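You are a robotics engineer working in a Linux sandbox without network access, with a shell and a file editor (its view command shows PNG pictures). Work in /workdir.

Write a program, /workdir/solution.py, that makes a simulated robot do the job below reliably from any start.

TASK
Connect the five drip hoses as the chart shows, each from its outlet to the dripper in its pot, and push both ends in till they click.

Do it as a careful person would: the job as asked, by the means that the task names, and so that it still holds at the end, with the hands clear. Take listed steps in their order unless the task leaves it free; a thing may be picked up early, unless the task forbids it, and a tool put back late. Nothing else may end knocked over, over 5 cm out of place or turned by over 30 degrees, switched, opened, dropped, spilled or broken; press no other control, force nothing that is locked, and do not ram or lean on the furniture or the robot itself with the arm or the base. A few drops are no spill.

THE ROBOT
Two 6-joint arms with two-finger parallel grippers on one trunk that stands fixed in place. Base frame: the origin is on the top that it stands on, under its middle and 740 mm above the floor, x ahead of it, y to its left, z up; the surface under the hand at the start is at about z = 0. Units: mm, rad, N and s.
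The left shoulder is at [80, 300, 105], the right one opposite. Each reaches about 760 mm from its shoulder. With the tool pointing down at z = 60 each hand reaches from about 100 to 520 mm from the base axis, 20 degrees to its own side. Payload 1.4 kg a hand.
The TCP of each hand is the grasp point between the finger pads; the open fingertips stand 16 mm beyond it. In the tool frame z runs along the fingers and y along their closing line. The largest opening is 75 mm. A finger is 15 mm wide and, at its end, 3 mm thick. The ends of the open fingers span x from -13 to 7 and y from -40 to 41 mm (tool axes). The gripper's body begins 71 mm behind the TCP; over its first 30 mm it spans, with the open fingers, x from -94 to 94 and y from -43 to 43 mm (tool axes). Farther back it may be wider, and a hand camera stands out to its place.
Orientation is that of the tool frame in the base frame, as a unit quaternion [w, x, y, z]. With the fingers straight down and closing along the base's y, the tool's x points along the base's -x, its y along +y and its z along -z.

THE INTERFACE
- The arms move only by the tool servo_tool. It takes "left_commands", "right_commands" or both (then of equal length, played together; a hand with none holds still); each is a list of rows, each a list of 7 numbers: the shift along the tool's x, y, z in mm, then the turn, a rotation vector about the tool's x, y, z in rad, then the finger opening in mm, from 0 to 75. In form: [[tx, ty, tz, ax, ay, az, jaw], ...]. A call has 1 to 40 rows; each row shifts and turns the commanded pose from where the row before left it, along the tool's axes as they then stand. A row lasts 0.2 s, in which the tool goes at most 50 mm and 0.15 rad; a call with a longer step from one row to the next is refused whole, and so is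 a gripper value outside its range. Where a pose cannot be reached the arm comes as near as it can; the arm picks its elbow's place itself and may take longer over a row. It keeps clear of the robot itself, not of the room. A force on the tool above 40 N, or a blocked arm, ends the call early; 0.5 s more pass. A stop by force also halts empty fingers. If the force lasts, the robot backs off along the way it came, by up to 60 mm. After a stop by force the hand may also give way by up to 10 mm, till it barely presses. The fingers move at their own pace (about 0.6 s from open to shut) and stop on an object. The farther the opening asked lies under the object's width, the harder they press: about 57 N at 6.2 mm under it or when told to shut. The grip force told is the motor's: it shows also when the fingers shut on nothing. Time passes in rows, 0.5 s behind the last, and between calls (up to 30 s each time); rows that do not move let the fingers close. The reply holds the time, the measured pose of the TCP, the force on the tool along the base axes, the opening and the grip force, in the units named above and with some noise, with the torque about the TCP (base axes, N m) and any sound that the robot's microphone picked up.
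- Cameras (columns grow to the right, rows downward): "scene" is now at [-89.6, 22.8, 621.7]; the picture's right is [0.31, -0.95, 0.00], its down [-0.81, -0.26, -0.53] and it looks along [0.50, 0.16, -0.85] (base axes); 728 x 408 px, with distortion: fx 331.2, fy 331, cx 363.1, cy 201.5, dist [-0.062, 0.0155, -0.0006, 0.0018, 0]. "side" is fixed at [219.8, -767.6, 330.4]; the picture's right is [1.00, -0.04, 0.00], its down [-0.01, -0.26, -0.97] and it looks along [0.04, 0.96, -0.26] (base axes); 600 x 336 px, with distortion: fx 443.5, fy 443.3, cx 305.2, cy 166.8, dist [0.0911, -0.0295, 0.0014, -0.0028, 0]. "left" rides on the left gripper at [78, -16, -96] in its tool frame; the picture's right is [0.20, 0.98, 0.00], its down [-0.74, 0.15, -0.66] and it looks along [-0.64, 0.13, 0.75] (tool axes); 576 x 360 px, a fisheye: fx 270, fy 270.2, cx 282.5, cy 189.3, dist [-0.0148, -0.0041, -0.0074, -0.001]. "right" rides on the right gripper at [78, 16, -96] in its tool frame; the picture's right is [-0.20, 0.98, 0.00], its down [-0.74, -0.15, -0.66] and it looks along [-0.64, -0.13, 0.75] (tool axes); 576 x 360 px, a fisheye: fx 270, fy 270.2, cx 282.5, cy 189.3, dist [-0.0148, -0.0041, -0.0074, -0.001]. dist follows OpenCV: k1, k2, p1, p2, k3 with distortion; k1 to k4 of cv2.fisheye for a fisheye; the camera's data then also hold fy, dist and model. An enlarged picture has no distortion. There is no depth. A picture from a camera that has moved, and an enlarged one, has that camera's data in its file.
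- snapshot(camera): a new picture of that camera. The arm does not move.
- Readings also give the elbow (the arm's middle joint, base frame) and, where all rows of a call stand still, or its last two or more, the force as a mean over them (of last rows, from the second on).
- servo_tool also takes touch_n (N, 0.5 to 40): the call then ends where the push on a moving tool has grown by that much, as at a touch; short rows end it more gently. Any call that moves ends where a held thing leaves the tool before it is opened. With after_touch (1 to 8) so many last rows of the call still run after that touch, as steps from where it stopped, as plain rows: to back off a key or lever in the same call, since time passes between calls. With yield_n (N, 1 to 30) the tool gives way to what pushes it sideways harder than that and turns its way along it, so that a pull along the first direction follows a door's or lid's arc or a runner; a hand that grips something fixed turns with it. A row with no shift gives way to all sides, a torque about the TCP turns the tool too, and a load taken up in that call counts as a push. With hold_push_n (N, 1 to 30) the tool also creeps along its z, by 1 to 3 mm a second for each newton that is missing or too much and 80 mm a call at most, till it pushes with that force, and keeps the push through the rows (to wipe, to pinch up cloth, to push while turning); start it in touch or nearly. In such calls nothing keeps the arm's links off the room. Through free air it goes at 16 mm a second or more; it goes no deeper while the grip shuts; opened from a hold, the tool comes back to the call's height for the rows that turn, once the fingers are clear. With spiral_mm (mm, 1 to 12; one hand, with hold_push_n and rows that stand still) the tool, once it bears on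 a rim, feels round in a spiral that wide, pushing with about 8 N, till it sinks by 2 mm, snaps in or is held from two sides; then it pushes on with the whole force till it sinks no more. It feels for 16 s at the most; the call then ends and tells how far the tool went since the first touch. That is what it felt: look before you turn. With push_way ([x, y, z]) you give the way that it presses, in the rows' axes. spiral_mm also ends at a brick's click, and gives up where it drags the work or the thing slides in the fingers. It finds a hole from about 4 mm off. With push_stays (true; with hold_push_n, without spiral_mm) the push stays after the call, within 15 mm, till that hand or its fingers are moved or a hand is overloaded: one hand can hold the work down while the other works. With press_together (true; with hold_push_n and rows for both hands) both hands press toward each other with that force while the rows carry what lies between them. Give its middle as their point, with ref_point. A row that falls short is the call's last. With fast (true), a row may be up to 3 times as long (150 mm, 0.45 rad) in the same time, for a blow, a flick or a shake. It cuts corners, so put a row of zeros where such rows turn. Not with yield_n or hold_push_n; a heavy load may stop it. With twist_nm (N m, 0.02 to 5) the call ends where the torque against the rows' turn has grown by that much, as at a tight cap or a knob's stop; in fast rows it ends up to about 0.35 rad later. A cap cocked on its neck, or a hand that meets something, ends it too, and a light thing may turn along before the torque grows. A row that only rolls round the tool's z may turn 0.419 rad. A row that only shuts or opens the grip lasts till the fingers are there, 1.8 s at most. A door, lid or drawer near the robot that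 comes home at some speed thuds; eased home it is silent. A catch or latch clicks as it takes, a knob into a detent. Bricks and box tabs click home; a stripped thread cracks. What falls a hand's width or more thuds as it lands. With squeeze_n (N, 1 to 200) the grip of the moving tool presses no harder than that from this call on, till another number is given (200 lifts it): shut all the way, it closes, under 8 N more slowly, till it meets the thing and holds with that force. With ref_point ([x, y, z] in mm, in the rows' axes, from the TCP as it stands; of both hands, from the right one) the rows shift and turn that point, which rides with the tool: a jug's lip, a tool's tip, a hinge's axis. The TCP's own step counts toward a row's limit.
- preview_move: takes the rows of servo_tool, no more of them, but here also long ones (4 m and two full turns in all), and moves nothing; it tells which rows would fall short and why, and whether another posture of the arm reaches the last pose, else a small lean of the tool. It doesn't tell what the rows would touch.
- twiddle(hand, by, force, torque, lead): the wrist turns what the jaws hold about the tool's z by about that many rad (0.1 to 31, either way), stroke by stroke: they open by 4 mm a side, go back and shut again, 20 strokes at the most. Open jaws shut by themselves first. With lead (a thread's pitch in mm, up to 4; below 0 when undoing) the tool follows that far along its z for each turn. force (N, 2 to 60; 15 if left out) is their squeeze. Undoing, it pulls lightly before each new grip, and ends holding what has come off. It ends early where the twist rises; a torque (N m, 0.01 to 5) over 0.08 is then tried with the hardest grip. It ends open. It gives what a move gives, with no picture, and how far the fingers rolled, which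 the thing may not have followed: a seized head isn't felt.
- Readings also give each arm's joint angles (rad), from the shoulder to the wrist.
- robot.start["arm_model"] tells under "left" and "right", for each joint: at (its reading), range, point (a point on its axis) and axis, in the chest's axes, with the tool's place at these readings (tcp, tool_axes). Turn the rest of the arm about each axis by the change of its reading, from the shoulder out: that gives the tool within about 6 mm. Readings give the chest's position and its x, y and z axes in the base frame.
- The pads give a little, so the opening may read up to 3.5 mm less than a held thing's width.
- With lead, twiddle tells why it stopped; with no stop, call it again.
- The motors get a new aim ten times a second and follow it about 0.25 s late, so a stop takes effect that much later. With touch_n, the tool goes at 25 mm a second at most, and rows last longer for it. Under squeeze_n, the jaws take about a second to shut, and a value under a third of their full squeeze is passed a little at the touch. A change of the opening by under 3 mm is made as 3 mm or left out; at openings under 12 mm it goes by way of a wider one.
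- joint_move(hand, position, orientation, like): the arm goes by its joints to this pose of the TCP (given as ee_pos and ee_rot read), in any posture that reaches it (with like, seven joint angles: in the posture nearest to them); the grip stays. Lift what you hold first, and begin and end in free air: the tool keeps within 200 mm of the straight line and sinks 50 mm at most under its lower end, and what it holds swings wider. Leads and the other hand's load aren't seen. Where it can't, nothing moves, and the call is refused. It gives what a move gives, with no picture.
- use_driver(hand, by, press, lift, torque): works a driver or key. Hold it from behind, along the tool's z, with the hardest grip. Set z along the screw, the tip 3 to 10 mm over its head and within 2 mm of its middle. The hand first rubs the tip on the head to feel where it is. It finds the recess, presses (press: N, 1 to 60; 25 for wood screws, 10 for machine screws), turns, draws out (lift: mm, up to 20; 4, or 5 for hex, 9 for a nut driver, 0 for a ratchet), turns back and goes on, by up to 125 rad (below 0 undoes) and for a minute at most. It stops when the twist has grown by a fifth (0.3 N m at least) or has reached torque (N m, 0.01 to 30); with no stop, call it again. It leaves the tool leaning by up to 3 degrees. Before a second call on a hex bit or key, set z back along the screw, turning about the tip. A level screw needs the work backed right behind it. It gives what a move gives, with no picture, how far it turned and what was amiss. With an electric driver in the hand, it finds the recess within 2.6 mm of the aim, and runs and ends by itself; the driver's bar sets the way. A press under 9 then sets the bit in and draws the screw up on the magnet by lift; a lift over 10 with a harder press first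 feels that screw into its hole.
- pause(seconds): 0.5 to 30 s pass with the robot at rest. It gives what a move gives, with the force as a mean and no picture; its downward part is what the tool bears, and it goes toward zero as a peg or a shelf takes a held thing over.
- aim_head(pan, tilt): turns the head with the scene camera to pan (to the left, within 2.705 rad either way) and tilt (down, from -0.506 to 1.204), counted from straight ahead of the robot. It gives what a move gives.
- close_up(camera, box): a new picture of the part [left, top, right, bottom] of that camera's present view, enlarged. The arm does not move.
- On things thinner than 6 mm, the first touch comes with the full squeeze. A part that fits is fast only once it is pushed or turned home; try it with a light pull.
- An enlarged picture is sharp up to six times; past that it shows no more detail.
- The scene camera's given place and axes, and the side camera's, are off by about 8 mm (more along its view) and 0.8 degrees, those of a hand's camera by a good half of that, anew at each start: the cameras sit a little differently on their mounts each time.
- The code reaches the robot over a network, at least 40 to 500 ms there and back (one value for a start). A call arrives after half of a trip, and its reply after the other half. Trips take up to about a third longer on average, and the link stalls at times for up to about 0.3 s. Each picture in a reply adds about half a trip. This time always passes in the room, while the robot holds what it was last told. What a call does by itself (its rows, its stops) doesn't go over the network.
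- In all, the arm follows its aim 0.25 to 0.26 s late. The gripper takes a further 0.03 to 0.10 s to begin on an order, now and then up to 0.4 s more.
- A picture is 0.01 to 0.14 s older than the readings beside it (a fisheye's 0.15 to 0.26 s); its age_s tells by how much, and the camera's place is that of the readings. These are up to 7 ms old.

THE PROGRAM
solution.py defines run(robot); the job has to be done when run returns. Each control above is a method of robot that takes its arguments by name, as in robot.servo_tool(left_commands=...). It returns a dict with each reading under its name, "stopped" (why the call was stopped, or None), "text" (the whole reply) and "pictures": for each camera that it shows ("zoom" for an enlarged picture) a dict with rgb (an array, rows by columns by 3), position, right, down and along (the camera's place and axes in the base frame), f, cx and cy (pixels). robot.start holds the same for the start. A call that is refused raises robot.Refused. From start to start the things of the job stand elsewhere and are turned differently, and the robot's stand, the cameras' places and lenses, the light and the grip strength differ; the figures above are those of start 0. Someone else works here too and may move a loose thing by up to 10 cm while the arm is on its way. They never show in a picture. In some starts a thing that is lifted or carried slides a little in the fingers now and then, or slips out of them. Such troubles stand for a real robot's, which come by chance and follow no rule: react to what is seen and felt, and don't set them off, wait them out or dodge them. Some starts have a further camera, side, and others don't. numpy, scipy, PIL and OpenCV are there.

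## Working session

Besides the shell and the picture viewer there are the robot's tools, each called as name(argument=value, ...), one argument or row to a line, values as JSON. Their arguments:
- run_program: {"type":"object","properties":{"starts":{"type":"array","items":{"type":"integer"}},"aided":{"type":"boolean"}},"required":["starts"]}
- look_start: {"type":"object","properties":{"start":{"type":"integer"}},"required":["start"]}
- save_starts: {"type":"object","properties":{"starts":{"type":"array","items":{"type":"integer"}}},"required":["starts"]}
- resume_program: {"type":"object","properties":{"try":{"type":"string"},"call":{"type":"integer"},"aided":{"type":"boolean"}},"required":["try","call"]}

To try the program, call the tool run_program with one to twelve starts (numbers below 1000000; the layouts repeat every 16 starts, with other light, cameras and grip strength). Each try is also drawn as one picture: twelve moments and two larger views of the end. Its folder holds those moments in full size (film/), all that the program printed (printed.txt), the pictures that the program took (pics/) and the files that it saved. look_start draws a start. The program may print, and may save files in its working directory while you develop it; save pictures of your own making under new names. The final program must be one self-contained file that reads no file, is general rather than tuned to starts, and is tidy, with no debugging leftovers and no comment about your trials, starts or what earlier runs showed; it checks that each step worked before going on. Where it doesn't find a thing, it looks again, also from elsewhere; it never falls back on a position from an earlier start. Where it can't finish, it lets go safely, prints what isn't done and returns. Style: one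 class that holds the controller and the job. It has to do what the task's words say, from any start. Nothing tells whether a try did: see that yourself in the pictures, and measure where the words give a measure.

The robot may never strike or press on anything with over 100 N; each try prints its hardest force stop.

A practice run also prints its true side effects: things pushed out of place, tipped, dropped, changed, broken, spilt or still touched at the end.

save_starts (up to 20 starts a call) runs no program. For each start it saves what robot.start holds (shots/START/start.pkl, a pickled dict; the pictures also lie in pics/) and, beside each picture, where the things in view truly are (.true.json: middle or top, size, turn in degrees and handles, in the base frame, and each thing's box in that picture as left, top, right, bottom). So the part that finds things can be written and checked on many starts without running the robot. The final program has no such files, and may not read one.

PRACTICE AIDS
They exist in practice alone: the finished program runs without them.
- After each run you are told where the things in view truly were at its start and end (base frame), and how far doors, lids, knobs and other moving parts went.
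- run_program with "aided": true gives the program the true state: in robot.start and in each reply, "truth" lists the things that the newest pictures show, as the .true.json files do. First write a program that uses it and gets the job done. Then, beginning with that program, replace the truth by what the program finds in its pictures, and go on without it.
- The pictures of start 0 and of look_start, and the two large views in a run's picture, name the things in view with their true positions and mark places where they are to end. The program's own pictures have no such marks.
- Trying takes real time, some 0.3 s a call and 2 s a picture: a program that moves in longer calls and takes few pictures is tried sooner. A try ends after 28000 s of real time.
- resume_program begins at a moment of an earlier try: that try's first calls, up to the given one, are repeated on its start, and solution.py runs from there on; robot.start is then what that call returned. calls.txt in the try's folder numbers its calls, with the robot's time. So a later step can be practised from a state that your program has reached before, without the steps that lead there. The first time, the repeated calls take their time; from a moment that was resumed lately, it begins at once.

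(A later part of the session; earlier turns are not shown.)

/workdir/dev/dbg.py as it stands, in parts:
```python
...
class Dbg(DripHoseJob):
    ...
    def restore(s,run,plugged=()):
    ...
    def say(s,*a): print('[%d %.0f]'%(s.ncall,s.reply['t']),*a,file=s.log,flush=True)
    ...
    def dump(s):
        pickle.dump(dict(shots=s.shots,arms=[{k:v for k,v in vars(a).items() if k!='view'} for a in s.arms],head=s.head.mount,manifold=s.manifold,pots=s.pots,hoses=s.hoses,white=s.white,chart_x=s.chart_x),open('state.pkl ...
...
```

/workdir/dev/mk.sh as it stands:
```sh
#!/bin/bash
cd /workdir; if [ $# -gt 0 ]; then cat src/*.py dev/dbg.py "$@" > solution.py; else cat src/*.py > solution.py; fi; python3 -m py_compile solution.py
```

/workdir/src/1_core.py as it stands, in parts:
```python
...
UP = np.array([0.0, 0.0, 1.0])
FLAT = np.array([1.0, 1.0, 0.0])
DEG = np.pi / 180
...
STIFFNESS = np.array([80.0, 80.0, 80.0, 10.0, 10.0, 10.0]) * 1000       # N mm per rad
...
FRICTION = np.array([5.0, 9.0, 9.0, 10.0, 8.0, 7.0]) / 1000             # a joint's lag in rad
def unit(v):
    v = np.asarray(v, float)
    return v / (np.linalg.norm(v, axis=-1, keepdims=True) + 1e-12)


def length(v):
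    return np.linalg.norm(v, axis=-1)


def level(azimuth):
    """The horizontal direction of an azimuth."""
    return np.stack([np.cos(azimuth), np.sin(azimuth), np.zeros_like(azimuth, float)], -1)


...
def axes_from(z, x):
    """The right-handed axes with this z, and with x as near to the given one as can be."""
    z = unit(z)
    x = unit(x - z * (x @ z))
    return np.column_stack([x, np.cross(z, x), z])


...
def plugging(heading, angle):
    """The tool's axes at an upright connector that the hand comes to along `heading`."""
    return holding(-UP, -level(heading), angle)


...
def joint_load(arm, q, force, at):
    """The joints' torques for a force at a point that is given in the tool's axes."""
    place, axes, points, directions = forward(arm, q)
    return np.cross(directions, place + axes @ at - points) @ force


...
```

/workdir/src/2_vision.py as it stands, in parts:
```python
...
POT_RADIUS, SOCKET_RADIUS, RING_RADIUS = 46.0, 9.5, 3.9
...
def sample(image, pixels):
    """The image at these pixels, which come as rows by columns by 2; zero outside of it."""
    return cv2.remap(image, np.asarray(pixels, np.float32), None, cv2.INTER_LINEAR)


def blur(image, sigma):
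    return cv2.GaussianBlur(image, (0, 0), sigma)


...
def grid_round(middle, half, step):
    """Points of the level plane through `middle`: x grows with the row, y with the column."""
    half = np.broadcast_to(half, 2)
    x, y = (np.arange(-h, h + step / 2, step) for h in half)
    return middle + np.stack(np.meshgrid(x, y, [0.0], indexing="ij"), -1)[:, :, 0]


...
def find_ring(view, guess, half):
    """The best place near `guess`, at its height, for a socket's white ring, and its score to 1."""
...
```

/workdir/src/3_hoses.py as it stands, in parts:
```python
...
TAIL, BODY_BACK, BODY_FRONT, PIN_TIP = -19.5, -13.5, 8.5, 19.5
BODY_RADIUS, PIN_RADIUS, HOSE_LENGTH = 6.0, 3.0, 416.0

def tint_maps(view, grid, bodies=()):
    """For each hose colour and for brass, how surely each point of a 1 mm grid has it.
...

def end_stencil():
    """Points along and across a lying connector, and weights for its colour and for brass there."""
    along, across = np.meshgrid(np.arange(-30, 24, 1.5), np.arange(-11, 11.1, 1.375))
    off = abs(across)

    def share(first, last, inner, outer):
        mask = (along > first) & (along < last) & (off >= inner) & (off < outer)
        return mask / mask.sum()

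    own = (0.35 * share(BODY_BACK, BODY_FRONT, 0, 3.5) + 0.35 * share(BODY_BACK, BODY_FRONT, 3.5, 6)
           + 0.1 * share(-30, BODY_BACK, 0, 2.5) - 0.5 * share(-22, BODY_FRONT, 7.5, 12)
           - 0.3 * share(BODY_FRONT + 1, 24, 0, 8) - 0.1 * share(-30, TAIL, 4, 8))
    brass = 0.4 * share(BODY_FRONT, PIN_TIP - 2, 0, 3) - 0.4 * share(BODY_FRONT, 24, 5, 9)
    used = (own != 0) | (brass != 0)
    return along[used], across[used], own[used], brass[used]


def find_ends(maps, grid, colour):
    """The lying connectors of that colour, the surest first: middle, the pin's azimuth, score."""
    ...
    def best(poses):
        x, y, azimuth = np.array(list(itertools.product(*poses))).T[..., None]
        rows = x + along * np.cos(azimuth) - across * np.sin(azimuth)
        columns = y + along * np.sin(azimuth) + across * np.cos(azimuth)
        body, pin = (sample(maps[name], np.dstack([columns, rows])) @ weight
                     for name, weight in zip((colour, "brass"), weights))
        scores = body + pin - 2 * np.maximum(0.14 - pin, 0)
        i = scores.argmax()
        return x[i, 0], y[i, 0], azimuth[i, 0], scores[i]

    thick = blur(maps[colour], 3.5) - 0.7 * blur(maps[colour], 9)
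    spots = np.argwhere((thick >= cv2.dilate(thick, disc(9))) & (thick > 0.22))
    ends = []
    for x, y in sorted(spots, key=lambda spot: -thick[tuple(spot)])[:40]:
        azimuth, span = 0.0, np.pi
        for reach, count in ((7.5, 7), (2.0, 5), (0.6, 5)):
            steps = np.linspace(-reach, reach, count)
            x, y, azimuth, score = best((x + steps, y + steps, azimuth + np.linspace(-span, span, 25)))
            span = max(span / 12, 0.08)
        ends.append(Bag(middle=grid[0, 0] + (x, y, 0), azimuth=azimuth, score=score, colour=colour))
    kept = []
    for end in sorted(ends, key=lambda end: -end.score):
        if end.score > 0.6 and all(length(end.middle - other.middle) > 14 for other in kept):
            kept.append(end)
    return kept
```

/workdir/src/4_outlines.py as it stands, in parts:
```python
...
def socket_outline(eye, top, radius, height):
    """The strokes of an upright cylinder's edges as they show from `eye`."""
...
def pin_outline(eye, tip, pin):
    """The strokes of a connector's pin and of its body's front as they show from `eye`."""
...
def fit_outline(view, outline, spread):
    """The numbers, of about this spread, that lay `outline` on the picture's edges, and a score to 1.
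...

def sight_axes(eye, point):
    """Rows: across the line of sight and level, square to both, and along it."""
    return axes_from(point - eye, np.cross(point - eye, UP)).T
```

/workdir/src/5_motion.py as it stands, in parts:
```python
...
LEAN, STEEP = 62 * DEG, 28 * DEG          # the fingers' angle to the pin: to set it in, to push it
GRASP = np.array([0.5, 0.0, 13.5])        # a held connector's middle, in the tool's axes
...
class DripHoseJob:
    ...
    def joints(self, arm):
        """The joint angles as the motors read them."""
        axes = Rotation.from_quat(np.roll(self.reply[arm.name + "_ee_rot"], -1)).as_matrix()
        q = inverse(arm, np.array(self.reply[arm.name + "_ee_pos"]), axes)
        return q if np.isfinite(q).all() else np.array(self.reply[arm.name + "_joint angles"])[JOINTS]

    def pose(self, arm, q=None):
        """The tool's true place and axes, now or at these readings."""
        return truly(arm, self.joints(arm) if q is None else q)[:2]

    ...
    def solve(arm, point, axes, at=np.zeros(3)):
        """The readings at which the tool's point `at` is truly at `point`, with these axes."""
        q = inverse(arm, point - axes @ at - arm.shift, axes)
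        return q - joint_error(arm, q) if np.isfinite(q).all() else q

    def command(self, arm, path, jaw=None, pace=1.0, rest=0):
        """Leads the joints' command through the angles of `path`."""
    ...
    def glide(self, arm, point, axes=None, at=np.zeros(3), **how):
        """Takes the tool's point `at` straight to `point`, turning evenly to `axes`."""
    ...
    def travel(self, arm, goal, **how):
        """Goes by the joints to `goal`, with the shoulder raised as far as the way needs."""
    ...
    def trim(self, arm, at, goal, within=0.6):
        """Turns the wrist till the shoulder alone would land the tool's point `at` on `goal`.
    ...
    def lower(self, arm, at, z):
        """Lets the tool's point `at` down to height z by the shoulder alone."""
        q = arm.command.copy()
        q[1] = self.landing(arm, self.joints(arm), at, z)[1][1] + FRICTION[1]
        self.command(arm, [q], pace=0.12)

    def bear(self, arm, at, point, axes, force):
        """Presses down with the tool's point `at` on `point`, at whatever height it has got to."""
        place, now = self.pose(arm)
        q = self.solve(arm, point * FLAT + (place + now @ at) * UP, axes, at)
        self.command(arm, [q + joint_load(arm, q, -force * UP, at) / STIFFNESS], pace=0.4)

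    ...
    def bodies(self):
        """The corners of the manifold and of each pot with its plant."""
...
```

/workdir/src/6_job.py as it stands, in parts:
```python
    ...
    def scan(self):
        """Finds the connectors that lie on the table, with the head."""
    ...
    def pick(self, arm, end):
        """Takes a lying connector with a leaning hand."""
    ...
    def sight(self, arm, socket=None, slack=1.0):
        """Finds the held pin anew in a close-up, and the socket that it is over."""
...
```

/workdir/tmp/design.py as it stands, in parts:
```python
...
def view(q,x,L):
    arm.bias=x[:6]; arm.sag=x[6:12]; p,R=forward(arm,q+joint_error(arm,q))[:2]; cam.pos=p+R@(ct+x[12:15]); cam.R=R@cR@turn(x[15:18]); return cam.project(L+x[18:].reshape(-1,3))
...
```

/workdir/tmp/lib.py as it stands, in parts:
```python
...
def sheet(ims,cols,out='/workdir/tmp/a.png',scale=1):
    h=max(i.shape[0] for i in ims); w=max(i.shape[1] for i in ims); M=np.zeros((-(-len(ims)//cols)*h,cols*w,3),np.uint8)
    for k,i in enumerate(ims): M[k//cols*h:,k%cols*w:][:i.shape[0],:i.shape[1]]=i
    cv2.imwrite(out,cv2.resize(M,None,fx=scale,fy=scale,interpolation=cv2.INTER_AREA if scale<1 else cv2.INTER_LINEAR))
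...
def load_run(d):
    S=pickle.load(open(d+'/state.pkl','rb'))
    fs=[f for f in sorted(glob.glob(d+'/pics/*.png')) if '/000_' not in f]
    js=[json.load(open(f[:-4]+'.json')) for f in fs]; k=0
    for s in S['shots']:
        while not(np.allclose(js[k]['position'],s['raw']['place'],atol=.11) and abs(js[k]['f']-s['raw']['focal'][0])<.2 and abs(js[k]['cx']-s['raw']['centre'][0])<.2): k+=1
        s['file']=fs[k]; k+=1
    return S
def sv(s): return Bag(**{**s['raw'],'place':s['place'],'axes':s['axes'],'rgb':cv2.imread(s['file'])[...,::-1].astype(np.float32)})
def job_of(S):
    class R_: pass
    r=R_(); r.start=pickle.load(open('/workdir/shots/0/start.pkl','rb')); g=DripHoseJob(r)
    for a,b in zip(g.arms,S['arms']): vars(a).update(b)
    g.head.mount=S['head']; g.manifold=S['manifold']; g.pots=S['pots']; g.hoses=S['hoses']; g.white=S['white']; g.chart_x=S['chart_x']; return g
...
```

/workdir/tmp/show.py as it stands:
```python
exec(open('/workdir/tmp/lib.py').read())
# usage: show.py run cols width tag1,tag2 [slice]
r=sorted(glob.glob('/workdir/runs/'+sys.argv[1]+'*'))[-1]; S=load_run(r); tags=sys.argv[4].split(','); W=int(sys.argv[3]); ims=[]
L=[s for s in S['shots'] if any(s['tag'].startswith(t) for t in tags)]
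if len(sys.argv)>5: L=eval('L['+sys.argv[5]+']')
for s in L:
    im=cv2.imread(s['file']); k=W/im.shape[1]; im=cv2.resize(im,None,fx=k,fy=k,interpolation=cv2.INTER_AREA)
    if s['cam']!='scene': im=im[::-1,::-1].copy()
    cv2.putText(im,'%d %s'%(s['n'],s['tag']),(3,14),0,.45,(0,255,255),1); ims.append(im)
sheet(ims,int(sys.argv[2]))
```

resume_program(
  try="024_start53",
  call=61,
  aided=true,
)

```text
start 53: the program ran to its end; ended at 309 s after 198 calls; force stops 0; side effects: none; picture: runs/029_start53/film.png
truly, at the start (base frame, mm): green drip hose middle [331.0, -76.0, 3.0]; green hose connector middle [293.0, 147.0, 6.0], turned -89.0 degrees; green hose connector middle [369.0, -299.0, 6.0], turned -169.0 degrees; black drip hose middle [343.0, 46.0, 3.0]; black hose connector middle [352.0, 272.0, 6.0], turned 179.0 degrees; black hose connector middle [333.0, -180.0, 6.0], turned -168.0 degrees; white drip hose middle [172.0, -40.0, 3.0]; white hose connector middle [146.0, 185.0, 6.0], turned -174.0 degrees; white hose connector middle [198.0, -265.0, 6.0], turned -174.0 degrees; brown drip hose middle [290.0, 28.0, 3.0]; brown hose connector middle [319.0, 253.0, 6.0], turned 172.0 degrees; brown hose connector middle [261.0, -196.0, 6.0], turned 172.0 degrees; grey drip hose middle [246.0, -145.0, 3.0]; grey hose connector middle [225.0, 80.0, 6.0], turned -175.0 degrees; grey hose connector middle [267.0, -371.0, 6.0], turned -176.0 degrees; purple orchid pot middle [459.0, -275.0, 74.0], turned -100.0 degrees
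truly, at the end (base frame, mm): green drip hose middle [331.0, -76.0, 3.0]; green hose connector middle [293.0, 147.0, 6.0], turned -89.0 degrees; green hose connector middle [369.0, -299.0, 6.0], turned -169.0 degrees; black drip hose middle [343.0, 46.0, 3.0]; black hose connector middle [352.0, 272.0, 6.0], turned 179.0 degrees; black hose connector middle [333.0, -180.0, 6.0], turned -168.0 degrees; white drip hose middle [172.0, -40.0, 3.0]; white hose connector middle [146.0, 185.0, 6.0], turned -174.0 degrees; white hose connector middle [198.0, -265.0, 6.0], turned -174.0 degrees; brown drip hose middle [290.0, 28.0, 3.0]; brown hose connector middle [319.0, 253.0, 6.0], turned 172.0 degrees; brown hose connector middle [261.0, -196.0, 6.0], turned 172.0 degrees; grey drip hose middle [246.0, -145.0, 3.0]; grey hose connector middle [225.0, 80.0, 6.0], turned -175.0 degrees; grey hose connector middle [267.0, -371.0, 6.0], turned -176.0 degrees; purple orchid pot middle [459.0, -275.0, 74.0], turned -100.0 degrees
```

```bash
cd /workdir; cut -d']' -f2- runs/029*/log.txt | sort -s -k1,1 | tr -s ' '
```

```text
 centre 3 before [0.4 0.4] after [0.3 1. ] z -4.0 lag [ 0 7 4 -2 1 -1] dq1 [ 2 1 -2 3 4 2] dq2 [ 0 44 -1 0 0 0]
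 centre 2 before [0.1 0. ] after [ 0.1 -0.1] z -2.0 lag [-2 7 4 -9 -6 3] dq1 [0 0 0 1 0 0] dq2 [ 0 34 1 -2 0 -1]
 centre 1 before [-0.3 -0.5] after [ 0.4 -1.3] z -2.3 lag [ 0 9 4 -7 1 0] dq1 [-4 -1 1 -2 -4 -2] dq2 [ 1 38 -1 4 3 1]
 centre 2 before [ 0.2 -0.1] after [0. 0.] z -1.9 lag [ 3 7 0 3 9 -2] dq1 [ 0 -1 1 -1 -2 0] dq2 [ 1 34 -2 2 3 1]
 centre 2 before [-0.3 -0.5] after [-0.4 0. ] z -1.9 lag [ 1 6 3 -11 11 -1] dq1 [0 0 0 0 0 0] dq2 [ 0 31 0 -2 -2 -1]
 centre 1 before [-0.4 0.3] after [-0.1 -0.2] z -1.6 lag [-1 5 5 -9 9 -2] dq1 [0 0 0 0 0 0] dq2 [-1 37 0 -2 -2 -1]
 centre 3 before [0.2 0. ] after [0.4 0. ] z -1.2 lag [-1 3 -5 -6 7 -2] dq1 [ 0 0 0 0 -1 0] dq2 [ 0 31 0 0 1 -1]
 centre 3 before [-0.3 0.5] after [-0.8 -0.2] z -1.6 lag [-1 7 0 -8 3 -3] dq1 [ 1 0 -1 3 0 1] dq2 [ 0 35 0 0 -1 0]
 centre 0 before [-0.4 0.4] after [-0.3 -0.5] z -5.7 lag [ 1 0 8 -5 3 7] dq1 [0 2 0 1 0 0] dq2 [ 2 44 0 -4 2 0]
 centre 2 before [-0.3 -0.5] after [-0.8 -1.5] z -3.6 lag [ 0 -2 11 -13 6 -1] dq1 [ 0 0 0 -1 -1 0] dq2 [ 3 40 -1 2 0 -2]
 centre+fast 1 before [0.2 0.5] after [-0.5 0.8] z -2.8 lag [ 0 8 11 -9 0 1] dq1 [-1 0 0 0 0 0] dq2 [ 3 41 -1 3 0 -1]
 centre+fast 2 before [-0.2 -0.1] after [ 0.1 -0. ] z -3.0 lag [-2 4 1 1 4 0] dq1 [-2 -1 2 -4 -4 -3] dq2 [ 0 36 -2 3 0 0]
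 centre+fast 5 before [0.3 0.1] after [ 1.3 -0.5] z -1.3 lag [ 1 4 -1 8 -4 -1] dq1 [ 0 -1 2 -5 0 -2] dq2 [-1 30 -2 3 1 0]
 centre+fast 1 before [0.1 0.2] after [0.3 0.3] z -1.0 lag [ 1 5 7 -9 0 3] dq1 [ 0 -1 1 -1 -2 -1] dq2 [ 0 32 0 -1 2 0]
 centre+fast 2 before [-0.3 -0.4] after [-0.5 0.2] z -1.8 lag [ -1 7 7 -13 7 4] dq1 [1 0 0 1 0 0] dq2 [ 0 33 1 -4 -1 -1]
 centre+fast 2 before [-0.1 -0.1] after [-0.3 -2. ] z -4.6 lag [ -4 0 5 -10 -7 -6] dq1 [ 0 0 -1 -1 0 0] dq2 [ 2 43 0 -1 -2 0]
 centre+fast 2 before [-0.1 -0. ] after [-0.2 0.2] z -2.3 lag [ 9 2 -2 -5 7 7] dq1 [-3 0 -2 4 -2 -1] dq2 [ 4 30 3 -5 3 -1]
 centre+fast 5 before [0.2 0.5] after [0.1 0.2] z -2.1 lag [ 1 0 3 1 7 -4] dq1 [2 0 0 0 1 1] dq2 [-1 33 0 0 -1 -1]
 centre+fast 2 before [-0.2 0.3] after [-0.5 -0.4] z -3.7 lag [ -6 0 8 -10 -11 0] dq1 [ 1 -1 1 0 -1 -3] dq2 [ 2 43 -2 1 1 0]
 centre+fast 6 before [-0.2 0.1] after [-0.8 -1. ] z -3.1 lag [-4 -1 6 -5 -6 1] dq1 [1 0 0 0 0 0] dq2 [ 2 35 0 -1 1 -1]
 plain 0 before [-0.4 -0. ] after [-1.6 -0.5] z -4.3 lag [ -3 4 13 -12 -4 -9] dq1 [0 0 0 0 0 0] dq2 [ 3 35 8 -8 2 -5]
 plain 1 before [0.1 0.3] after [1. 0.8] z -1.4 lag [-3 4 4 -6 -3 3] dq1 [0 0 0 0 0 0] dq2 [ -3 32 3 -10 -4 -1]
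 plain 2 before [ 0.1 -0.3] after [-1.1 -2. ] z -3.5 lag [ 0 4 3 9 -4 0] dq1 [0 0 0 0 0 0] dq2 [ 1 27 3 7 1 -1]
 plain 6 before [0.2 0.2] after [-0.9 -0.7] z -3.3 lag [ 4 3 3 10 8 -2] dq1 [0 0 0 0 0 0] dq2 [ 3 30 3 1 4 -1]
 plain 3 before [0.5 0.3] after [ 0.9 -0.2] z -2.1 lag [ 2 7 3 -1 13 -5] dq1 [0 0 0 0 0 0] dq2 [ 0 35 1 -4 3 -3]
 plain 8 before [-0.4 -0. ] after [-0.8 -0.1] z -2.3 lag [ 0 3 3 6 -5 2] dq1 [0 0 0 0 0 0] dq2 [ 0 34 1 0 -1 -1]
 plain 0 before [-0.2 -0.5] after [-0.9 0.1] z -4.8 lag [-2 0 12 -7 -1 0] dq1 [0 0 0 0 0 0] dq2 [ 0 38 8 -5 0 0]
 plain 3 before [-0.1 -0.2] after [0.3 0. ] z -2.8 lag [ 1 6 5 -9 14 -4] dq1 [0 0 0 0 0 0] dq2 [ 2 43 0 -3 7 0]
 plain 0 before [-0.1 0.1] after [-0.7 1. ] z -4.5 lag [ -4 1 15 -13 -3 -7] dq1 [0 0 0 0 0 0] dq2 [ 0 41 5 -2 0 0]
 plain 8 before [0.4 0.3] after [1.1 1. ] z -3.0 lag [ 0 1 6 -7 10 -1] dq1 [0 0 0 0 0 0] dq2 [ 0 39 2 -6 6 0]
```

```bash
cd /workdir && cat > dev/x6.py <<'E'
def run(robot):
    g=Dbg(robot)
    try:
        g.restore('024_start53'); E=g.scan()
        arm=g.arms[1]; end=min([e for e in E if e.colour=='green'],key=lambda e:e.middle[1]); g.pick(arm,end)
        k=g.hoses[0].sockets[0]; hd=20*DEG; axes=plugging(hd,LEAN); W=np.array([level(hd),level(hd+np.pi/2),UP])
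        g.travel(arm, g.solve(arm, k.place + 70 * UP - 50 * level(hd), axes, arm.tip))
        for gap, slack in ((40, 2.5), (11, 1.0)):
            g.glide(arm, k.place + gap * UP, axes, arm.tip, pace=0.5, rest=1); g.sight(arm, k, slack)
        def off(): p,R=g.pose(arm); return W@(p+R@arm.tip-k.place)
        for o,down in (((2.5,0),3),((-2.5,0),3),((0,2.5),3),((0,-2.5),3),((2,2),3),((-2,-2),3),((3,0),1.5),((0,3),1.5),((-3,0),1.5),((0,-3),1.5)):
            aim=k.place+np.array(o)@W[:2]; g.trim(arm,arm.tip,aim); g.command(arm,[g.joints(arm)]); g.lower(arm,arm.tip,k.place[2]-2)
            q0=g.joints(arm); tr=[off()]
            for i in range(12):
                path=[]
                for t in (2*i,2*i+1):
                    A=.8+1.6*t/23; f=A*level(t*np.pi/4)-down*UP
                    path.append(q0+joint_load(arm,q0,f,arm.tip)/STIFFNESS+[0,FRICTION[1],0,0,0,0])
                g.command(arm,path); tr.append(off())
            g.bear(arm,arm.tip,k.place,axes,8); g.bear(arm,arm.tip,k.place,axes,1)
            g.say(o,down,' '.join('%.1f,%.1f,%.1f|'%tuple(x) for x in tr),'END',off())
            g.glide(arm,k.place+12*UP,axes,arm.tip,pace=.3,rest=1); g.glide(arm,k.place+10*UP,axes,arm.tip,pace=.3,rest=1); g.sight(arm,k)
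    except Exception: g.say(traceback.format_exc()); print(traceback.format_exc()[-300:])
    g.dump()
E
bash dev/mk.sh dev/x6.py
```

```text
(no output)
```

resume_program(
  try="024_start53",
  call=61,
  aided=true,
)

```text
start 53: the program ran to its end; ended at 396 s after 274 calls; force stops 0; side effects: dl green hose b is still touched; picture: runs/030_start53/film.png
truly, at the start (base frame, mm): green drip hose middle [331.0, -76.0, 3.0]; green hose connector middle [293.0, 147.0, 6.0], turned -89.0 degrees; green hose connector middle [369.0, -299.0, 6.0], turned -169.0 degrees; black drip hose middle [343.0, 46.0, 3.0]; black hose connector middle [352.0, 272.0, 6.0], turned 179.0 degrees; black hose connector middle [333.0, -180.0, 6.0], turned -168.0 degrees; white drip hose middle [172.0, -40.0, 3.0]; white hose connector middle [146.0, 185.0, 6.0], turned -174.0 degrees; white hose connector middle [198.0, -265.0, 6.0], turned -174.0 degrees; brown drip hose middle [290.0, 28.0, 3.0]; brown hose connector middle [319.0, 253.0, 6.0], turned 172.0 degrees; brown hose connector middle [261.0, -196.0, 6.0], turned 172.0 degrees; grey drip hose middle [246.0, -145.0, 3.0]; grey hose connector middle [225.0, 80.0, 6.0], turned -175.0 degrees; grey hose connector middle [267.0, -371.0, 6.0], turned -176.0 degrees; purple orchid pot middle [459.0, -275.0, 74.0], turned -100.0 degrees
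truly, at the end (base frame, mm): green drip hose middle [385.0, 77.0, 41.0]; green hose connector middle [295.0, 138.0, 6.0], turned -169.0 degrees; green hose connector middle [432.0, 60.0, 60.0], turned -159.0 degrees; black drip hose middle [346.0, 46.0, 4.0]; black hose connector middle [352.0, 272.0, 6.0], turned 178.0 degrees; black hose connector middle [333.0, -180.0, 6.0], turned 178.0 degrees; white drip hose middle [172.0, -40.0, 3.0]; white hose connector middle [146.0, 185.0, 6.0], turned -174.0 degrees; white hose connector middle [198.0, -265.0, 6.0], turned -174.0 degrees; brown drip hose middle [290.0, 28.0, 3.0]; brown hose connector middle [319.0, 253.0, 6.0], turned 172.0 degrees; brown hose connector middle [261.0, -196.0, 6.0], turned 172.0 degrees; grey drip hose middle [246.0, -145.0, 3.0]; grey hose connector middle [225.0, 80.0, 6.0], turned -175.0 degrees; grey hose connector middle [267.0, -371.0, 6.0], turned -176.0 degrees; yellow orchid pot middle [521.0, 89.0, 74.0], turned -87.0 degrees
```

```bash
cd /workdir; cut -d']' -f2- runs/030*/log.txt | tr -s ' ' | tail -n +5
```

```text
 pin [-0.2 0.2 0.2 0. ] 0.56
 pin [ 0.1 -0.1 0. 0. ] 0.60
 socket [-0.3 0.3 10.1] 0.52
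 pin [-0.1 -0.1 -0.4 0. ] 0.57
 socket [ 0.3 -0.2 -0.9] 0.47
 (2.5, 0) 3 1.2,1.3,-0.2| 1.0,1.7,-0.6| 0.5,3.2,-0.9| 0.7,1.7,-0.9| 1.7,-0.4,-0.8| 1.4,1.4,-0.6| 0.4,3.7,-0.9| 1.2,0.6,-0.9| 1.8,-1.2,-0.8| 1.2,2.0,-0.5| 0.5,3.8,-0.9| 1.1,0.3,-1.0| 2.0,-2.0,-0.7| END [ 1.9 -0.2 -0.1]
 pin [ 0. 0.1 -0.7 0. ] 0.53
 socket [-1.5 -0.7 -0.7] 0.45
 (-2.5, 0) 3 -3.0,-0.7,-0.6| -2.7,-1.5,-1.5| -2.8,1.7,-2.2| -2.5,0.5,-2.7| -1.3,-2.1,-2.2| -2.0,0.4,-2.6| -2.8,2.0,-3.0| -2.0,-1.4,-2.9| -1.4,-2.3,-2.9| -2.0,0.9,-2.7| -3.0,2.5,-3.0| -1.9,-1.0,-3.3| -1.0,-2.6,-2.8| END [-2.2 0.6 -4.7]
 pin [0. 0. 0.2 0. ] 0.55
 socket [ 0.1 -0.2 -0.8] 0.46
 (0, 2.5) 3 0.1,2.2,1.3| -0.8,2.0,-1.7| -2.0,4.3,-1.7| -1.1,1.4,-1.6| -0.9,0.8,-1.6| -1.6,3.4,-1.5| -2.3,4.9,-1.4| -1.4,1.4,-1.5| -0.6,0.4,-1.6| -0.8,2.3,-1.3| -2.3,4.9,-1.5| -1.2,1.2,-1.7| -0.6,-2.2,-2.7| END [-1.5 1.2 -5. ]
 pin [-0.1 0. -0.6 -0. ] 0.45
 socket [-0.7 -0.6 -2. ] 0.48
 (0, -2.5) 3 -1.0,-1.9,0.5| -2.3,-2.4,-2.1| -2.5,-1.8,-2.4| -2.1,-3.7,-2.3| -1.1,-5.4,-2.1| -1.7,-2.5,-1.6| -2.5,-0.9,-2.4| -2.2,-3.7,-2.1| -0.9,-5.5,-2.2| -1.7,-2.1,-2.0| -2.8,-0.2,-2.2| -2.3,-2.9,-2.3| -1.2,-6.1,-2.2| END [-1.4 -2.4 -1.5]
 pin [ 0. -0. 0.2 0. ] 0.56
 socket [0.6 0.9 0.7] 0.47
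 (2, 2) 3 1.8,2.9,1.0| 1.0,2.6,-1.2| 0.2,4.2,-1.6| 1.0,1.7,-1.3| 1.7,0.2,-1.4| 0.9,2.9,-1.2| 0.1,4.5,-1.6| 0.6,2.5,-1.5| 1.6,0.2,-1.3| 0.6,3.6,-1.3| -0.1,5.0,-1.5| 1.0,1.7,-1.7| 1.8,-2.4,-1.7| END [ 1.7 -0.6 -0.9]
 pin [-0.1 -0. 0.7 0. ] 0.54
 socket [0.6 0.1 0.2] 0.47
 (-2, -2) 3 -3.7,-1.8,-0.0| -4.1,-1.1,-0.8| -4.7,-0.4,-1.3| -4.5,-1.7,-1.2| -3.3,-4.2,-1.0| -4.1,-1.0,-1.1| -4.7,0.2,-1.3| -3.8,-3.3,-1.1| -3.1,-4.3,-1.1| -3.8,-0.7,-0.9| -4.7,1.0,-0.9| -3.8,-2.6,-1.1| -3.4,-5.6,-1.1| END [-2.7 -2.5 -0.5]
 pin [ 0.1 0. -0.7 0. ] 0.55
 socket [ 0.1 -0.3 0.5] 0.47
 (3, 0) 1.5 1.0,1.0,-0.2| 0.9,1.1,-0.9| 0.1,2.8,-1.0| -0.2,1.5,-1.2| 1.2,-1.0,-1.3| 0.5,1.6,-1.2| -0.4,3.1,-1.0| 0.8,-0.4,-1.1| 1.4,-2.7,-0.9| 1.0,2.5,-1.0| 0.2,4.6,-1.3| 0.5,2.6,-1.4| 2.4,-6.0,-0.8| END [ 1.9 -3.8 -0.9]
 pin [-0. 0. -0.7 0. ] 0.54
 socket [-1. 0.2 0. ] 0.43
 (0, 3) 1.5 -0.8,4.5,0.6| -0.9,4.0,-0.8| -1.9,5.7,-0.9| -1.6,4.2,-1.1| -0.3,1.6,-0.7| -1.3,4.5,-0.5| -2.1,7.2,-0.5| -1.8,5.3,-0.8| -0.1,-0.3,-1.1| -1.3,4.1,-0.5| -2.9,9.4,-0.6| -2.1,5.7,-1.0| -0.2,-2.8,-1.4| END [-2.3 0.3 -3.6]
 pin [ 0. -0. 0.2 0. ] 0.56
 socket [-0.6 0. -0.5] 0.47
 (-3, 0) 1.5 -2.6,-0.9,-0.4| -2.2,0.2,-1.3| -2.6,1.2,-1.5| -2.0,-0.9,-1.8| -1.3,-2.6,-1.7| -2.2,0.6,-1.6| -2.6,1.3,-1.9| -2.5,-0.6,-1.9| -1.3,-2.6,-1.9| -2.1,0.6,-1.2| -2.9,2.1,-1.9| -2.0,-1.3,-2.4| -0.9,-3.2,-2.0| END [-1.8 -0.6 -4.2]
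 pin [-0. -0. 0.2 0. ] 0.55
 socket [0.7 0.1 0.3] 0.47
 (0, -3) 1.5 -0.9,-2.8,-0.4| -1.2,-2.2,-0.5| -1.8,-1.2,-0.9| -1.7,-2.8,-0.9| -0.6,-5.1,-0.8| -1.2,-3.0,-0.6| -2.0,-1.0,-1.0| -1.5,-3.5,-0.8| -0.3,-7.2,-0.8| -1.0,-2.2,-0.4| -2.6,2.3,-1.8| -1.7,-1.6,-2.2| -0.9,-2.4,-2.1| END [-1.6 0.4 -4.6]
 pin [-0.1 0.1 -0.5 0. ] 0.38
 socket [-0.8 -0.9 -2.3] 0.43
```

```bash
cd /workdir
sed -n '/== brown the yellow/,/FAIL/p' runs/028_start167/log.txt | cut -c1-120; python3 tmp/show.py 028_start167 8 235 set,low,done -- 2>/dev/null || python3 tmp/show.py 028_start167 8 235 set,done
```

```text
[162 221] == brown the yellow pot [(array([327.3, 169.8]), 85, np.float64(1.08))]
[165 221] heading -10.0
[167 241] seen 65 [0.3 1.1 0. ] -0.4 1.07
[169 242] seen 30 [ 1.  -0.9  0. ] -0.5 1.07
[172 246] down off [-0.4  1.1 -1.3] pin [ 6.2 56.9  1.1] lag [ 7.6 28.5 12.6 -6.2 -9.6 -2.1] w 29.9 F [0.9, -2.1, 4.8]
[173 248] shut off [ 0.   1.9 -1.5] pin [ 6.2 56.9  1.5] lag [  8.1  22.5  16.8 -10.9 -14.4  -3.6] w 11.1 F [-2.0, 0.4, 
[175 250] pin [-1.7  0.2 -0.8 -0. ] 0.53
[178 256] pin [ 0.1 -0.1  0.   0. ] 0.76
[178 256] socket [ 7.8 -1.   5. ] 0.25
[178 256] FAIL the yellow pot is not to be seen
```

View /workdir/tmp/a.png

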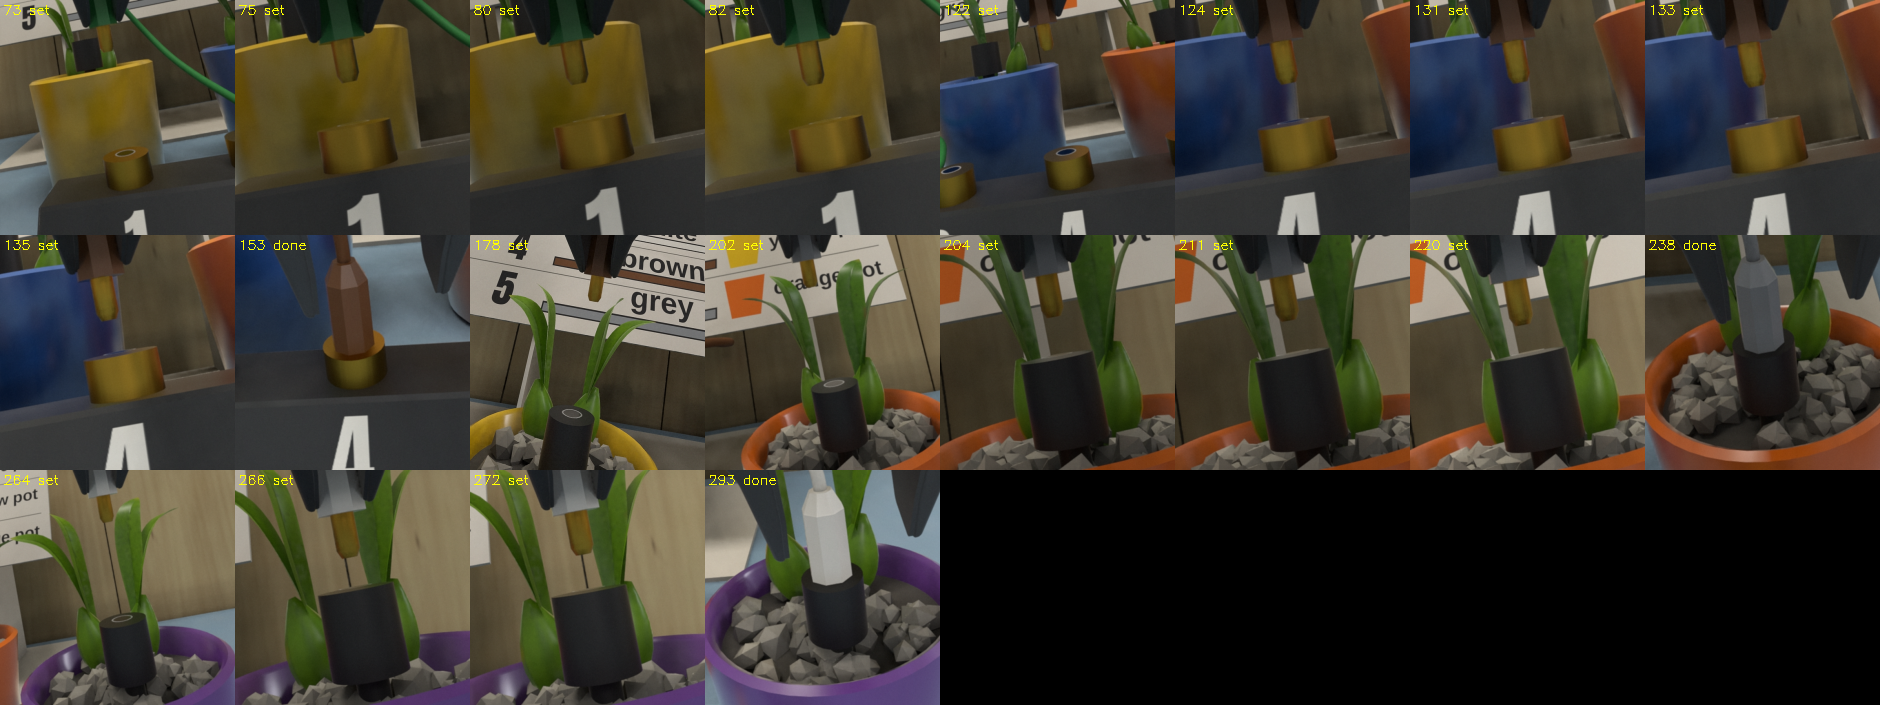

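```bash
cd /workdir && cat > tmp/t.py <<'E'
exec(open('/workdir/tmp/lib.py').read())
rng=np.random.default_rng(0); pin0=np.array([np.sin(LEAN),0,np.cos(LEAN)]); tip0=GRASP+PIN_TIP*pin0
def fit(v,top,pot,sp):
    A=sight_axes(v.place,top); x,sc=fit_outline(v,lambda x:socket_outline(v.place,top+x@A,9.5,20.3 if pot else 10),sp); return top+x@A,sc
for r in ('026_start53','027_start109','028_start126','028_start167'):
    S=load_run('runs/'+r); last=''
    for s in S['shots']:
        if s['tag']=='set' and last!='set':
            v=sv(s); p,R=s['tool']; top=p+R@tip0-40*UP; pot=top[2]>70
            T=[fit(v,top+rng.normal(0,3.5,3),pot,(4.5,4.5,5)) for _ in range(12)]; t0=time.time(); best=max(T,key=lambda t:t[1]); best=fit(v,best[0],pot,(1.2,1.2,2.5))
            T2=[fit(v,t[0],pot,(1.2,1.2,2.5)) for t in T]
            print(r[:3],s['n'],'off',best[0]-top,'sc %.2f'%best[1],'bad',[(round(float(length(t[0]-best[0])),1),round(float(t[1]),2)) for t in T2 if length(t[0]-best[0])>1.5])
        last=s['tag']
E
time python3 tmp/t.py
```

```text
026 21 off [ 3.73  2.33 -0.6 ] sc 0.47 bad []
027 75 off [ 5.85  1.47 -2.13] sc 0.57 bad [(16.6, 0.16), (17.9, 0.13), (18.6, 0.17)]
028 75 off [ 6.22  0.97 -2.8 ] sc 0.49 bad [(10.0, 0.19), (10.1, 0.19)]
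028 117 off [ 4.65 -1.02 -2.95] sc 0.62 bad [(8.4, 0.33), (8.1, 0.33), (8.1, 0.33), (8.5, 0.33), (7.9, 0.33), (8.6, 0.33), (8.1, 0.33), (8.3, 0.33)]
028 166 off [ 9.66 -1.01  0.02] sc 0.38 bad [(14.8, 0.2), (13.8, 0.22), (20.1, 0.23), (15.6, 0.22), (9.5, 0.31), (15.6, 0.26), (13.1, 0.29), (13.9, 0.27), (12.4, 0.22), (10.7, 0.24)]
028 205 off [ 3.86 -1.2   3.06] sc 0.59 bad []
028 254 off [9.25 2.31 1.27] sc 0.47 bad [(16.2, 0.28), (11.3, 0.23), (5.4, 0.29), (7.8, 0.22), (8.0, 0.22), (8.7, 0.26), (16.3, 0.28), (1.5, 0.46)]
028 301 off [7.39 2.24 0.11] sc 0.59 bad [(5.4, 0.37)]
028 354 off [ 3.95  2.46 -0.86] sc 0.60 bad []
028 73 off [ 5.59  1.   -0.48] sc 0.49 bad []
028 122 off [ 4.98  0.44 -2.22] sc 0.59 bad []
028 178 off [ 3.46  0.58 -5.14] sc 0.49 bad [(4.8, 0.39), (5.4, 0.38), (20.9, 0.38), (6.0, 0.38), (5.3, 0.39), (5.9, 0.37), (1.7, 0.49), (5.5, 0.38)]
028 202 off [ 5.82 -1.47  0.86] sc 0.56 bad []
028 264 off [5.13 1.84 1.95] sc 0.60 bad [(2.9, 0.41), (20.2, 0.3)]
real	0m10.941s
user	0m13.157s
sys	0m0.255s
```

```bash
cd /workdir && cat > tmp/t.py <<'E'
exec(open('/workdir/tmp/lib.py').read())
rng=np.random.default_rng(0); pin0=np.array([np.sin(LEAN),0,np.cos(LEAN)]); tip0=GRASP+PIN_TIP*pin0
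def fit(v,top,pot,sp):
    A=sight_axes(v.place,top); x,sc=fit_outline(v,lambda x:socket_outline(v.place,top+x@A,9.5,20.3 if pot else 10),sp); return top+x@A,sc
def wide(v,top,pot):
    C=[]
    for dz in (-8,-4,0,4,8):
        r,sc=find_ring(v,top+dz*UP,13); C.append((sc,v.place+unit(r-v.place)*length(top-v.place)))
    C=[c for _,c in sorted(C,key=lambda c:-c[0])[:2]]+[top]
    return max((fit(v,c,pot,(2,2,5)) for c in C),key=lambda t:t[1])
for r in ('026_start53','027_start109','028_start126','028_start167'):
    S=load_run('runs/'+r); last=''
    for s in S['shots']:
        if s['tag']=='set' and last!='set':
            v=sv(s); p,R=s['tool']; top=p+R@tip0-40*UP; pot=top[2]>70; top=top+4*unit((top-v.place)*FLAT)-UP
            t0=time.time(); T=[wide(v,top+rng.normal(0,3,3),pot) for _ in range(12)]; best=max(T,key=lambda t:t[1])
            print(r[:3],s['n'],'off',best[0]-top,'sc %.2f'%best[1],'bad',[(round(float(length(t[0]-best[0])),1),round(float(t[1]),2)) for t in T if length(t[0]-best[0])>2],'%.2fs'%((time.time()-t0)/12))
        last=s['tag']
E
time python3 tmp/t.py
```

```text
026 21 off [ 0.46 -0.71  0.56] sc 0.47 bad [] 0.18s
027 75 off [ 2.17  1.24 -1.26] sc 0.57 bad [] 0.17s
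028 75 off [ 2.59  0.2  -1.95] sc 0.50 bad [] 0.17s
028 117 off [ 0.65 -1.2  -1.98] sc 0.62 bad [] 0.17s
028 166 off [ 6.3  -0.76  0.76] sc 0.38 bad [(2.2, 0.37)] 0.17s
028 205 off [-0.58 -1.36  4.23] sc 0.59 bad [] 0.16s
028 254 off [5.76 2.63 2.16] sc 0.47 bad [] 0.17s
028 301 off [2.8  2.83 1.35] sc 0.59 bad [] 0.17s
028 354 off [-0.11  2.23  0.2 ] sc 0.60 bad [] 0.17s
028 73 off [1.8  0.83 0.43] sc 0.50 bad [] 0.17s
028 122 off [ 0.86  0.25 -1.22] sc 0.59 bad [] 0.17s
028 178 off [-0.11  0.75 -4.32] sc 0.49 bad [] 0.17s
028 202 off [ 2.23 -1.63  1.67] sc 0.57 bad [] 0.17s
028 264 off [1.45 1.7  2.84] sc 0.60 bad [(19.7, 0.3)] 0.17s
real	0m29.229s
user	0m28.947s
sys	0m0.143s
```

```bash
cd /workdir && python3 - <<'E'
p='src/3_hoses.py'; s=open(p).read()
s=s.replace('''def end_stencil():''','''def laid_on(image, x, y, azimuth, along, across):
    """An image of a 1 mm grid at points along and across each of several poses, a row for each."""
    x, y, azimuth = (np.reshape(value, (-1, 1)) for value in (x, y, azimuth))
    along, across = np.ravel(along), np.ravel(across)
    rows = x + along * np.cos(azimuth) - across * np.sin(azimuth)
    columns = y + along * np.sin(azimuth) + across * np.cos(azimuth)
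    return sample(image, np.dstack([columns, rows]))


def end_stencil():''')
s=s.replace('''        x, y, azimuth = np.array(list(itertools.product(*poses))).T[..., None]
        rows = x + along * np.cos(azimuth) - across * np.sin(azimuth)
        columns = y + along * np.sin(azimuth) + across * np.cos(azimuth)
        body, pin = (sample(maps[name], np.dstack([columns, rows])) @ weight
                     for name, weight in zip((colour, "brass"), weights))
        scores = body + pin - 2 * np.maximum(0.14 - pin, 0)
        i = scores.argmax()
        return x[i, 0], y[i, 0], azimuth[i, 0], scores[i]
''','''        poses = np.array(list(itertools.product(*poses)))
        body, pin = (laid_on(maps[name], *poses.T, along, across) @ weight
                     for name, weight in zip((colour, "brass"), weights))
        scores = body + pin - 2 * np.maximum(0.14 - pin, 0)
        return (*poses[scores.argmax()], scores.max())
''')
s=s.replace('''        ends.append(Bag(middle=grid[0, 0] + (x, y, 0), azimuth=azimuth, score=score, colour=colour))''',
'''        ends.append(Bag(middle=grid[0, 0] + (x, y, 0), azimuth=azimuth, score=score, colour=colour,
                        width=2 * BODY_RADIUS))''')
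s=s.rstrip('\n')+'''


def find_pieces(maps, grid, colour):
    """Straight pieces of that hose, about a centimetre apart: middle and azimuth."""
    others = np.max([maps[name] for name in maps if name != colour], 0)
    spots = np.argwhere(blur(maps[colour], 1.5) > 0.6)
    spots = spots[np.unique(spots // 10, axis=0, return_index=True)[1]][:400]
    core = np.meshgrid(np.arange(-14, 15, 2), (-1.2, 0, 1.2))
    flanks = np.meshgrid(np.arange(-14, 15, 2), (-6, -4, 4, 6))
    asides, azimuths = np.meshgrid(np.arange(-4, 4.1, 0.8), np.arange(24) * np.pi / 24)
    pieces = []
    for spot in spots:
        x, y = spot[0] - asides * np.sin(azimuths), spot[1] + asides * np.cos(azimuths)
        scores = (laid_on(maps[colour] - others, x, y, azimuths, *core).mean(1)
                  - laid_on(maps[colour], x, y, azimuths, *flanks).mean(1))
        i = scores.argmax()
        if scores[i] > 0.6:
            pieces.append(Bag(middle=grid[0, 0] + (x.flat[i], y.flat[i], 0), azimuth=azimuths.flat[i],
                              score=scores[i], colour=colour, width=HOSE_WIDTH))
    return pieces


def clutter(maps, grid, thing, behind):
    """How many mm² of other things lie where the fingers come down beside a connector or piece."""
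    edge = thing.width / 2
    along, across = np.meshgrid(np.arange(-behind, 9), np.r_[-10:0, 1:11])
    pose = (*(thing.middle - grid[0, 0])[:2], thing.azimuth, along, across + np.sign(across) * (edge + 1.5))
    found = [laid_on(image, *pose) * (abs(across.ravel()) > (3 if name == thing.colour else 0))
             for name, image in maps.items()]
    return float((np.max(found, 0) > 0.6).sum())
'''
s=s.replace("BODY_RADIUS, PIN_RADIUS, HOSE_LENGTH = 6.0, 3.0, 416.0","BODY_RADIUS, PIN_RADIUS, HOSE_WIDTH, HOSE_LENGTH = 6.0, 3.0, 5.0, 416.0")
open(p,'w').write(s)

p='src/4_outlines.py'; s=open(p).read()
s=s[:s.index('def sight_axes')]+'''def fit_pin(view, tip, pin):
    """The shift of a held pin's tip, as its parts across and along the view, its direction, a score."""
    ways = axes_from(tip - view.place, pin).T
    x, score = fit_outline(view, lambda x: pin_outline(view.place, tip + x[:3] @ ways, unit(pin + x[3] * ways[1])),
                           (2.5, 1.0, 2.0, 0.04))
    return x[:2] @ ways[:2], x[2] * ways[2], unit(pin + x[3] * ways[1]), score


def fit_socket(view, top, height, slack=1.0):
    """The shift of a socket's top, as its parts across and along the view, and a score."""
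    ways = axes_from(top - view.place, UP).T
    x, score = fit_outline(view, lambda x: socket_outline(view.place, top + x @ ways, SOCKET_RADIUS, height),
                           np.array([1.2, 1.2, 2.8]) * slack)
    return x[:2] @ ways[:2], x[2] * ways[2], score


def find_socket(view, guess, height):
    """The top of a socket that is within a centimetre of `guess`, seen from above, and a score."""
    rings = sorted((find_ring(view, guess + rise * UP, 13) for rise in (-8, -4, 0, 4, 8)),
                   key=lambda ring: -ring[1])
    starts = [view.place + unit(ring - view.place) * length(guess - view.place) for ring, _ in rings[:2]]
    fits = [(start, *fit_socket(view, start, height, 1.7)) for start in starts + [guess]]
    start, across, along, score = max(fits, key=lambda fit: fit[3])
    return start + across + along, score
'''
open(p,'w').write(s)
E
cat > tmp/t.py <<'E'
exec(open('/workdir/tmp/lib.py').read())
ims=[]
for r in ('027_start109','028_start126','028_start167','024_start53'):
  S=load_run('runs/'+r); g=job_of(S); L=[s for s in S['shots'] if s['tag']=='table' and s['cam']=='scene' and s['zoom']]
  for i in (0,2)[:len(L)//2]:
    t0=time.time(); grids=[grid_round(np.array([255,225.5*side,6]),(215,225),1.) for side in (-1,1)]
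    M=[tint_maps(sv(s),gr,g.bodies()) for s,gr in zip(L[i:i+2][::-1],grids)]; maps={n:np.hstack([m[n] for m in M]) for n in M[0]}; grid=np.hstack(grids); t1=time.time()
    E=[e for h in g.hoses for e in find_ends(maps,grid,h.colour) if e.score>.74]; t2=time.time()
    P=[p for h in g.hoses for p in find_pieces(maps,grid,h.colour)]; t3=time.time()
    print(r[4:],'%.1f %.1f %.1f'%(t1-t0,t2-t1,t3-t2),[(e.colour[:3],int(clutter(maps,grid,e,22))) for e in E])
    C=dict(green=(0,200,0),black=(0,0,0),white=(255,255,255),brown=(0,60,150),grey=(140,140,140),brass=(0,220,255)); im=np.full(grid.shape,(200,150,110),np.float32)
    for n in maps: im+=(C[n]-im)*maps[n][...,None]
    im=np.uint8(im)
    for p in P: cv2.circle(im,tuple(np.int32((p.middle-grid[0,0])[1::-1])),2,(0,0,255) if clutter(maps,grid,p,9)<4 else (255,0,0),-1)
    ims.append(im[::-1,::-1])
sheet(ims[:6],2,scale=.95)
E
python3 tmp/t.py
```

```text
start109 0.4 5.5 0.4 [('gre', 0), ('gre', 0), ('bla', 0), ('bla', 248), ('whi', 0), ('whi', 0), ('bro', 3), ('bro', 203), ('gre', 0), ('gre', 0)]
start109 0.4 4.0 0.4 [('gre', 0), ('bla', 0), ('bla', 250), ('whi', 0), ('whi', 0), ('bro', 201), ('bro', 4), ('gre', 0), ('gre', 0)]
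start126 0.4 4.6 0.4 [('gre', 15), ('gre', 0), ('bla', 0), ('bla', 0), ('whi', 9), ('whi', 19), ('bro', 45), ('bro', 56), ('gre', 145), ('gre', 76)]
start126 0.4 4.2 0.4 [('gre', 0), ('bla', 0), ('bla', 110), ('whi', 10), ('whi', 71), ('bro', 50), ('bro', 44), ('gre', 24), ('gre', 1)]
start167 0.4 4.1 0.4 [('gre', 36), ('gre', 0), ('bla', 0), ('bla', 0), ('whi', 3), ('whi', 0), ('bro', 56), ('bro', 40), ('gre', 0), ('gre', 0)]
start167 0.4 3.9 0.4 [('gre', 58), ('gre', 92), ('bla', 0), ('bla', 0), ('whi', 0), ('whi', 0), ('bro', 45), ('bro', 43), ('gre', 0), ('gre', 0)]
start53 0.4 4.6 0.4 [('gre', 163), ('gre', 0), ('bla', 0), ('bla', 150), ('whi', 0), ('whi', 4), ('bro', 38), ('bro', 176), ('gre', 0), ('gre', 0)]
```

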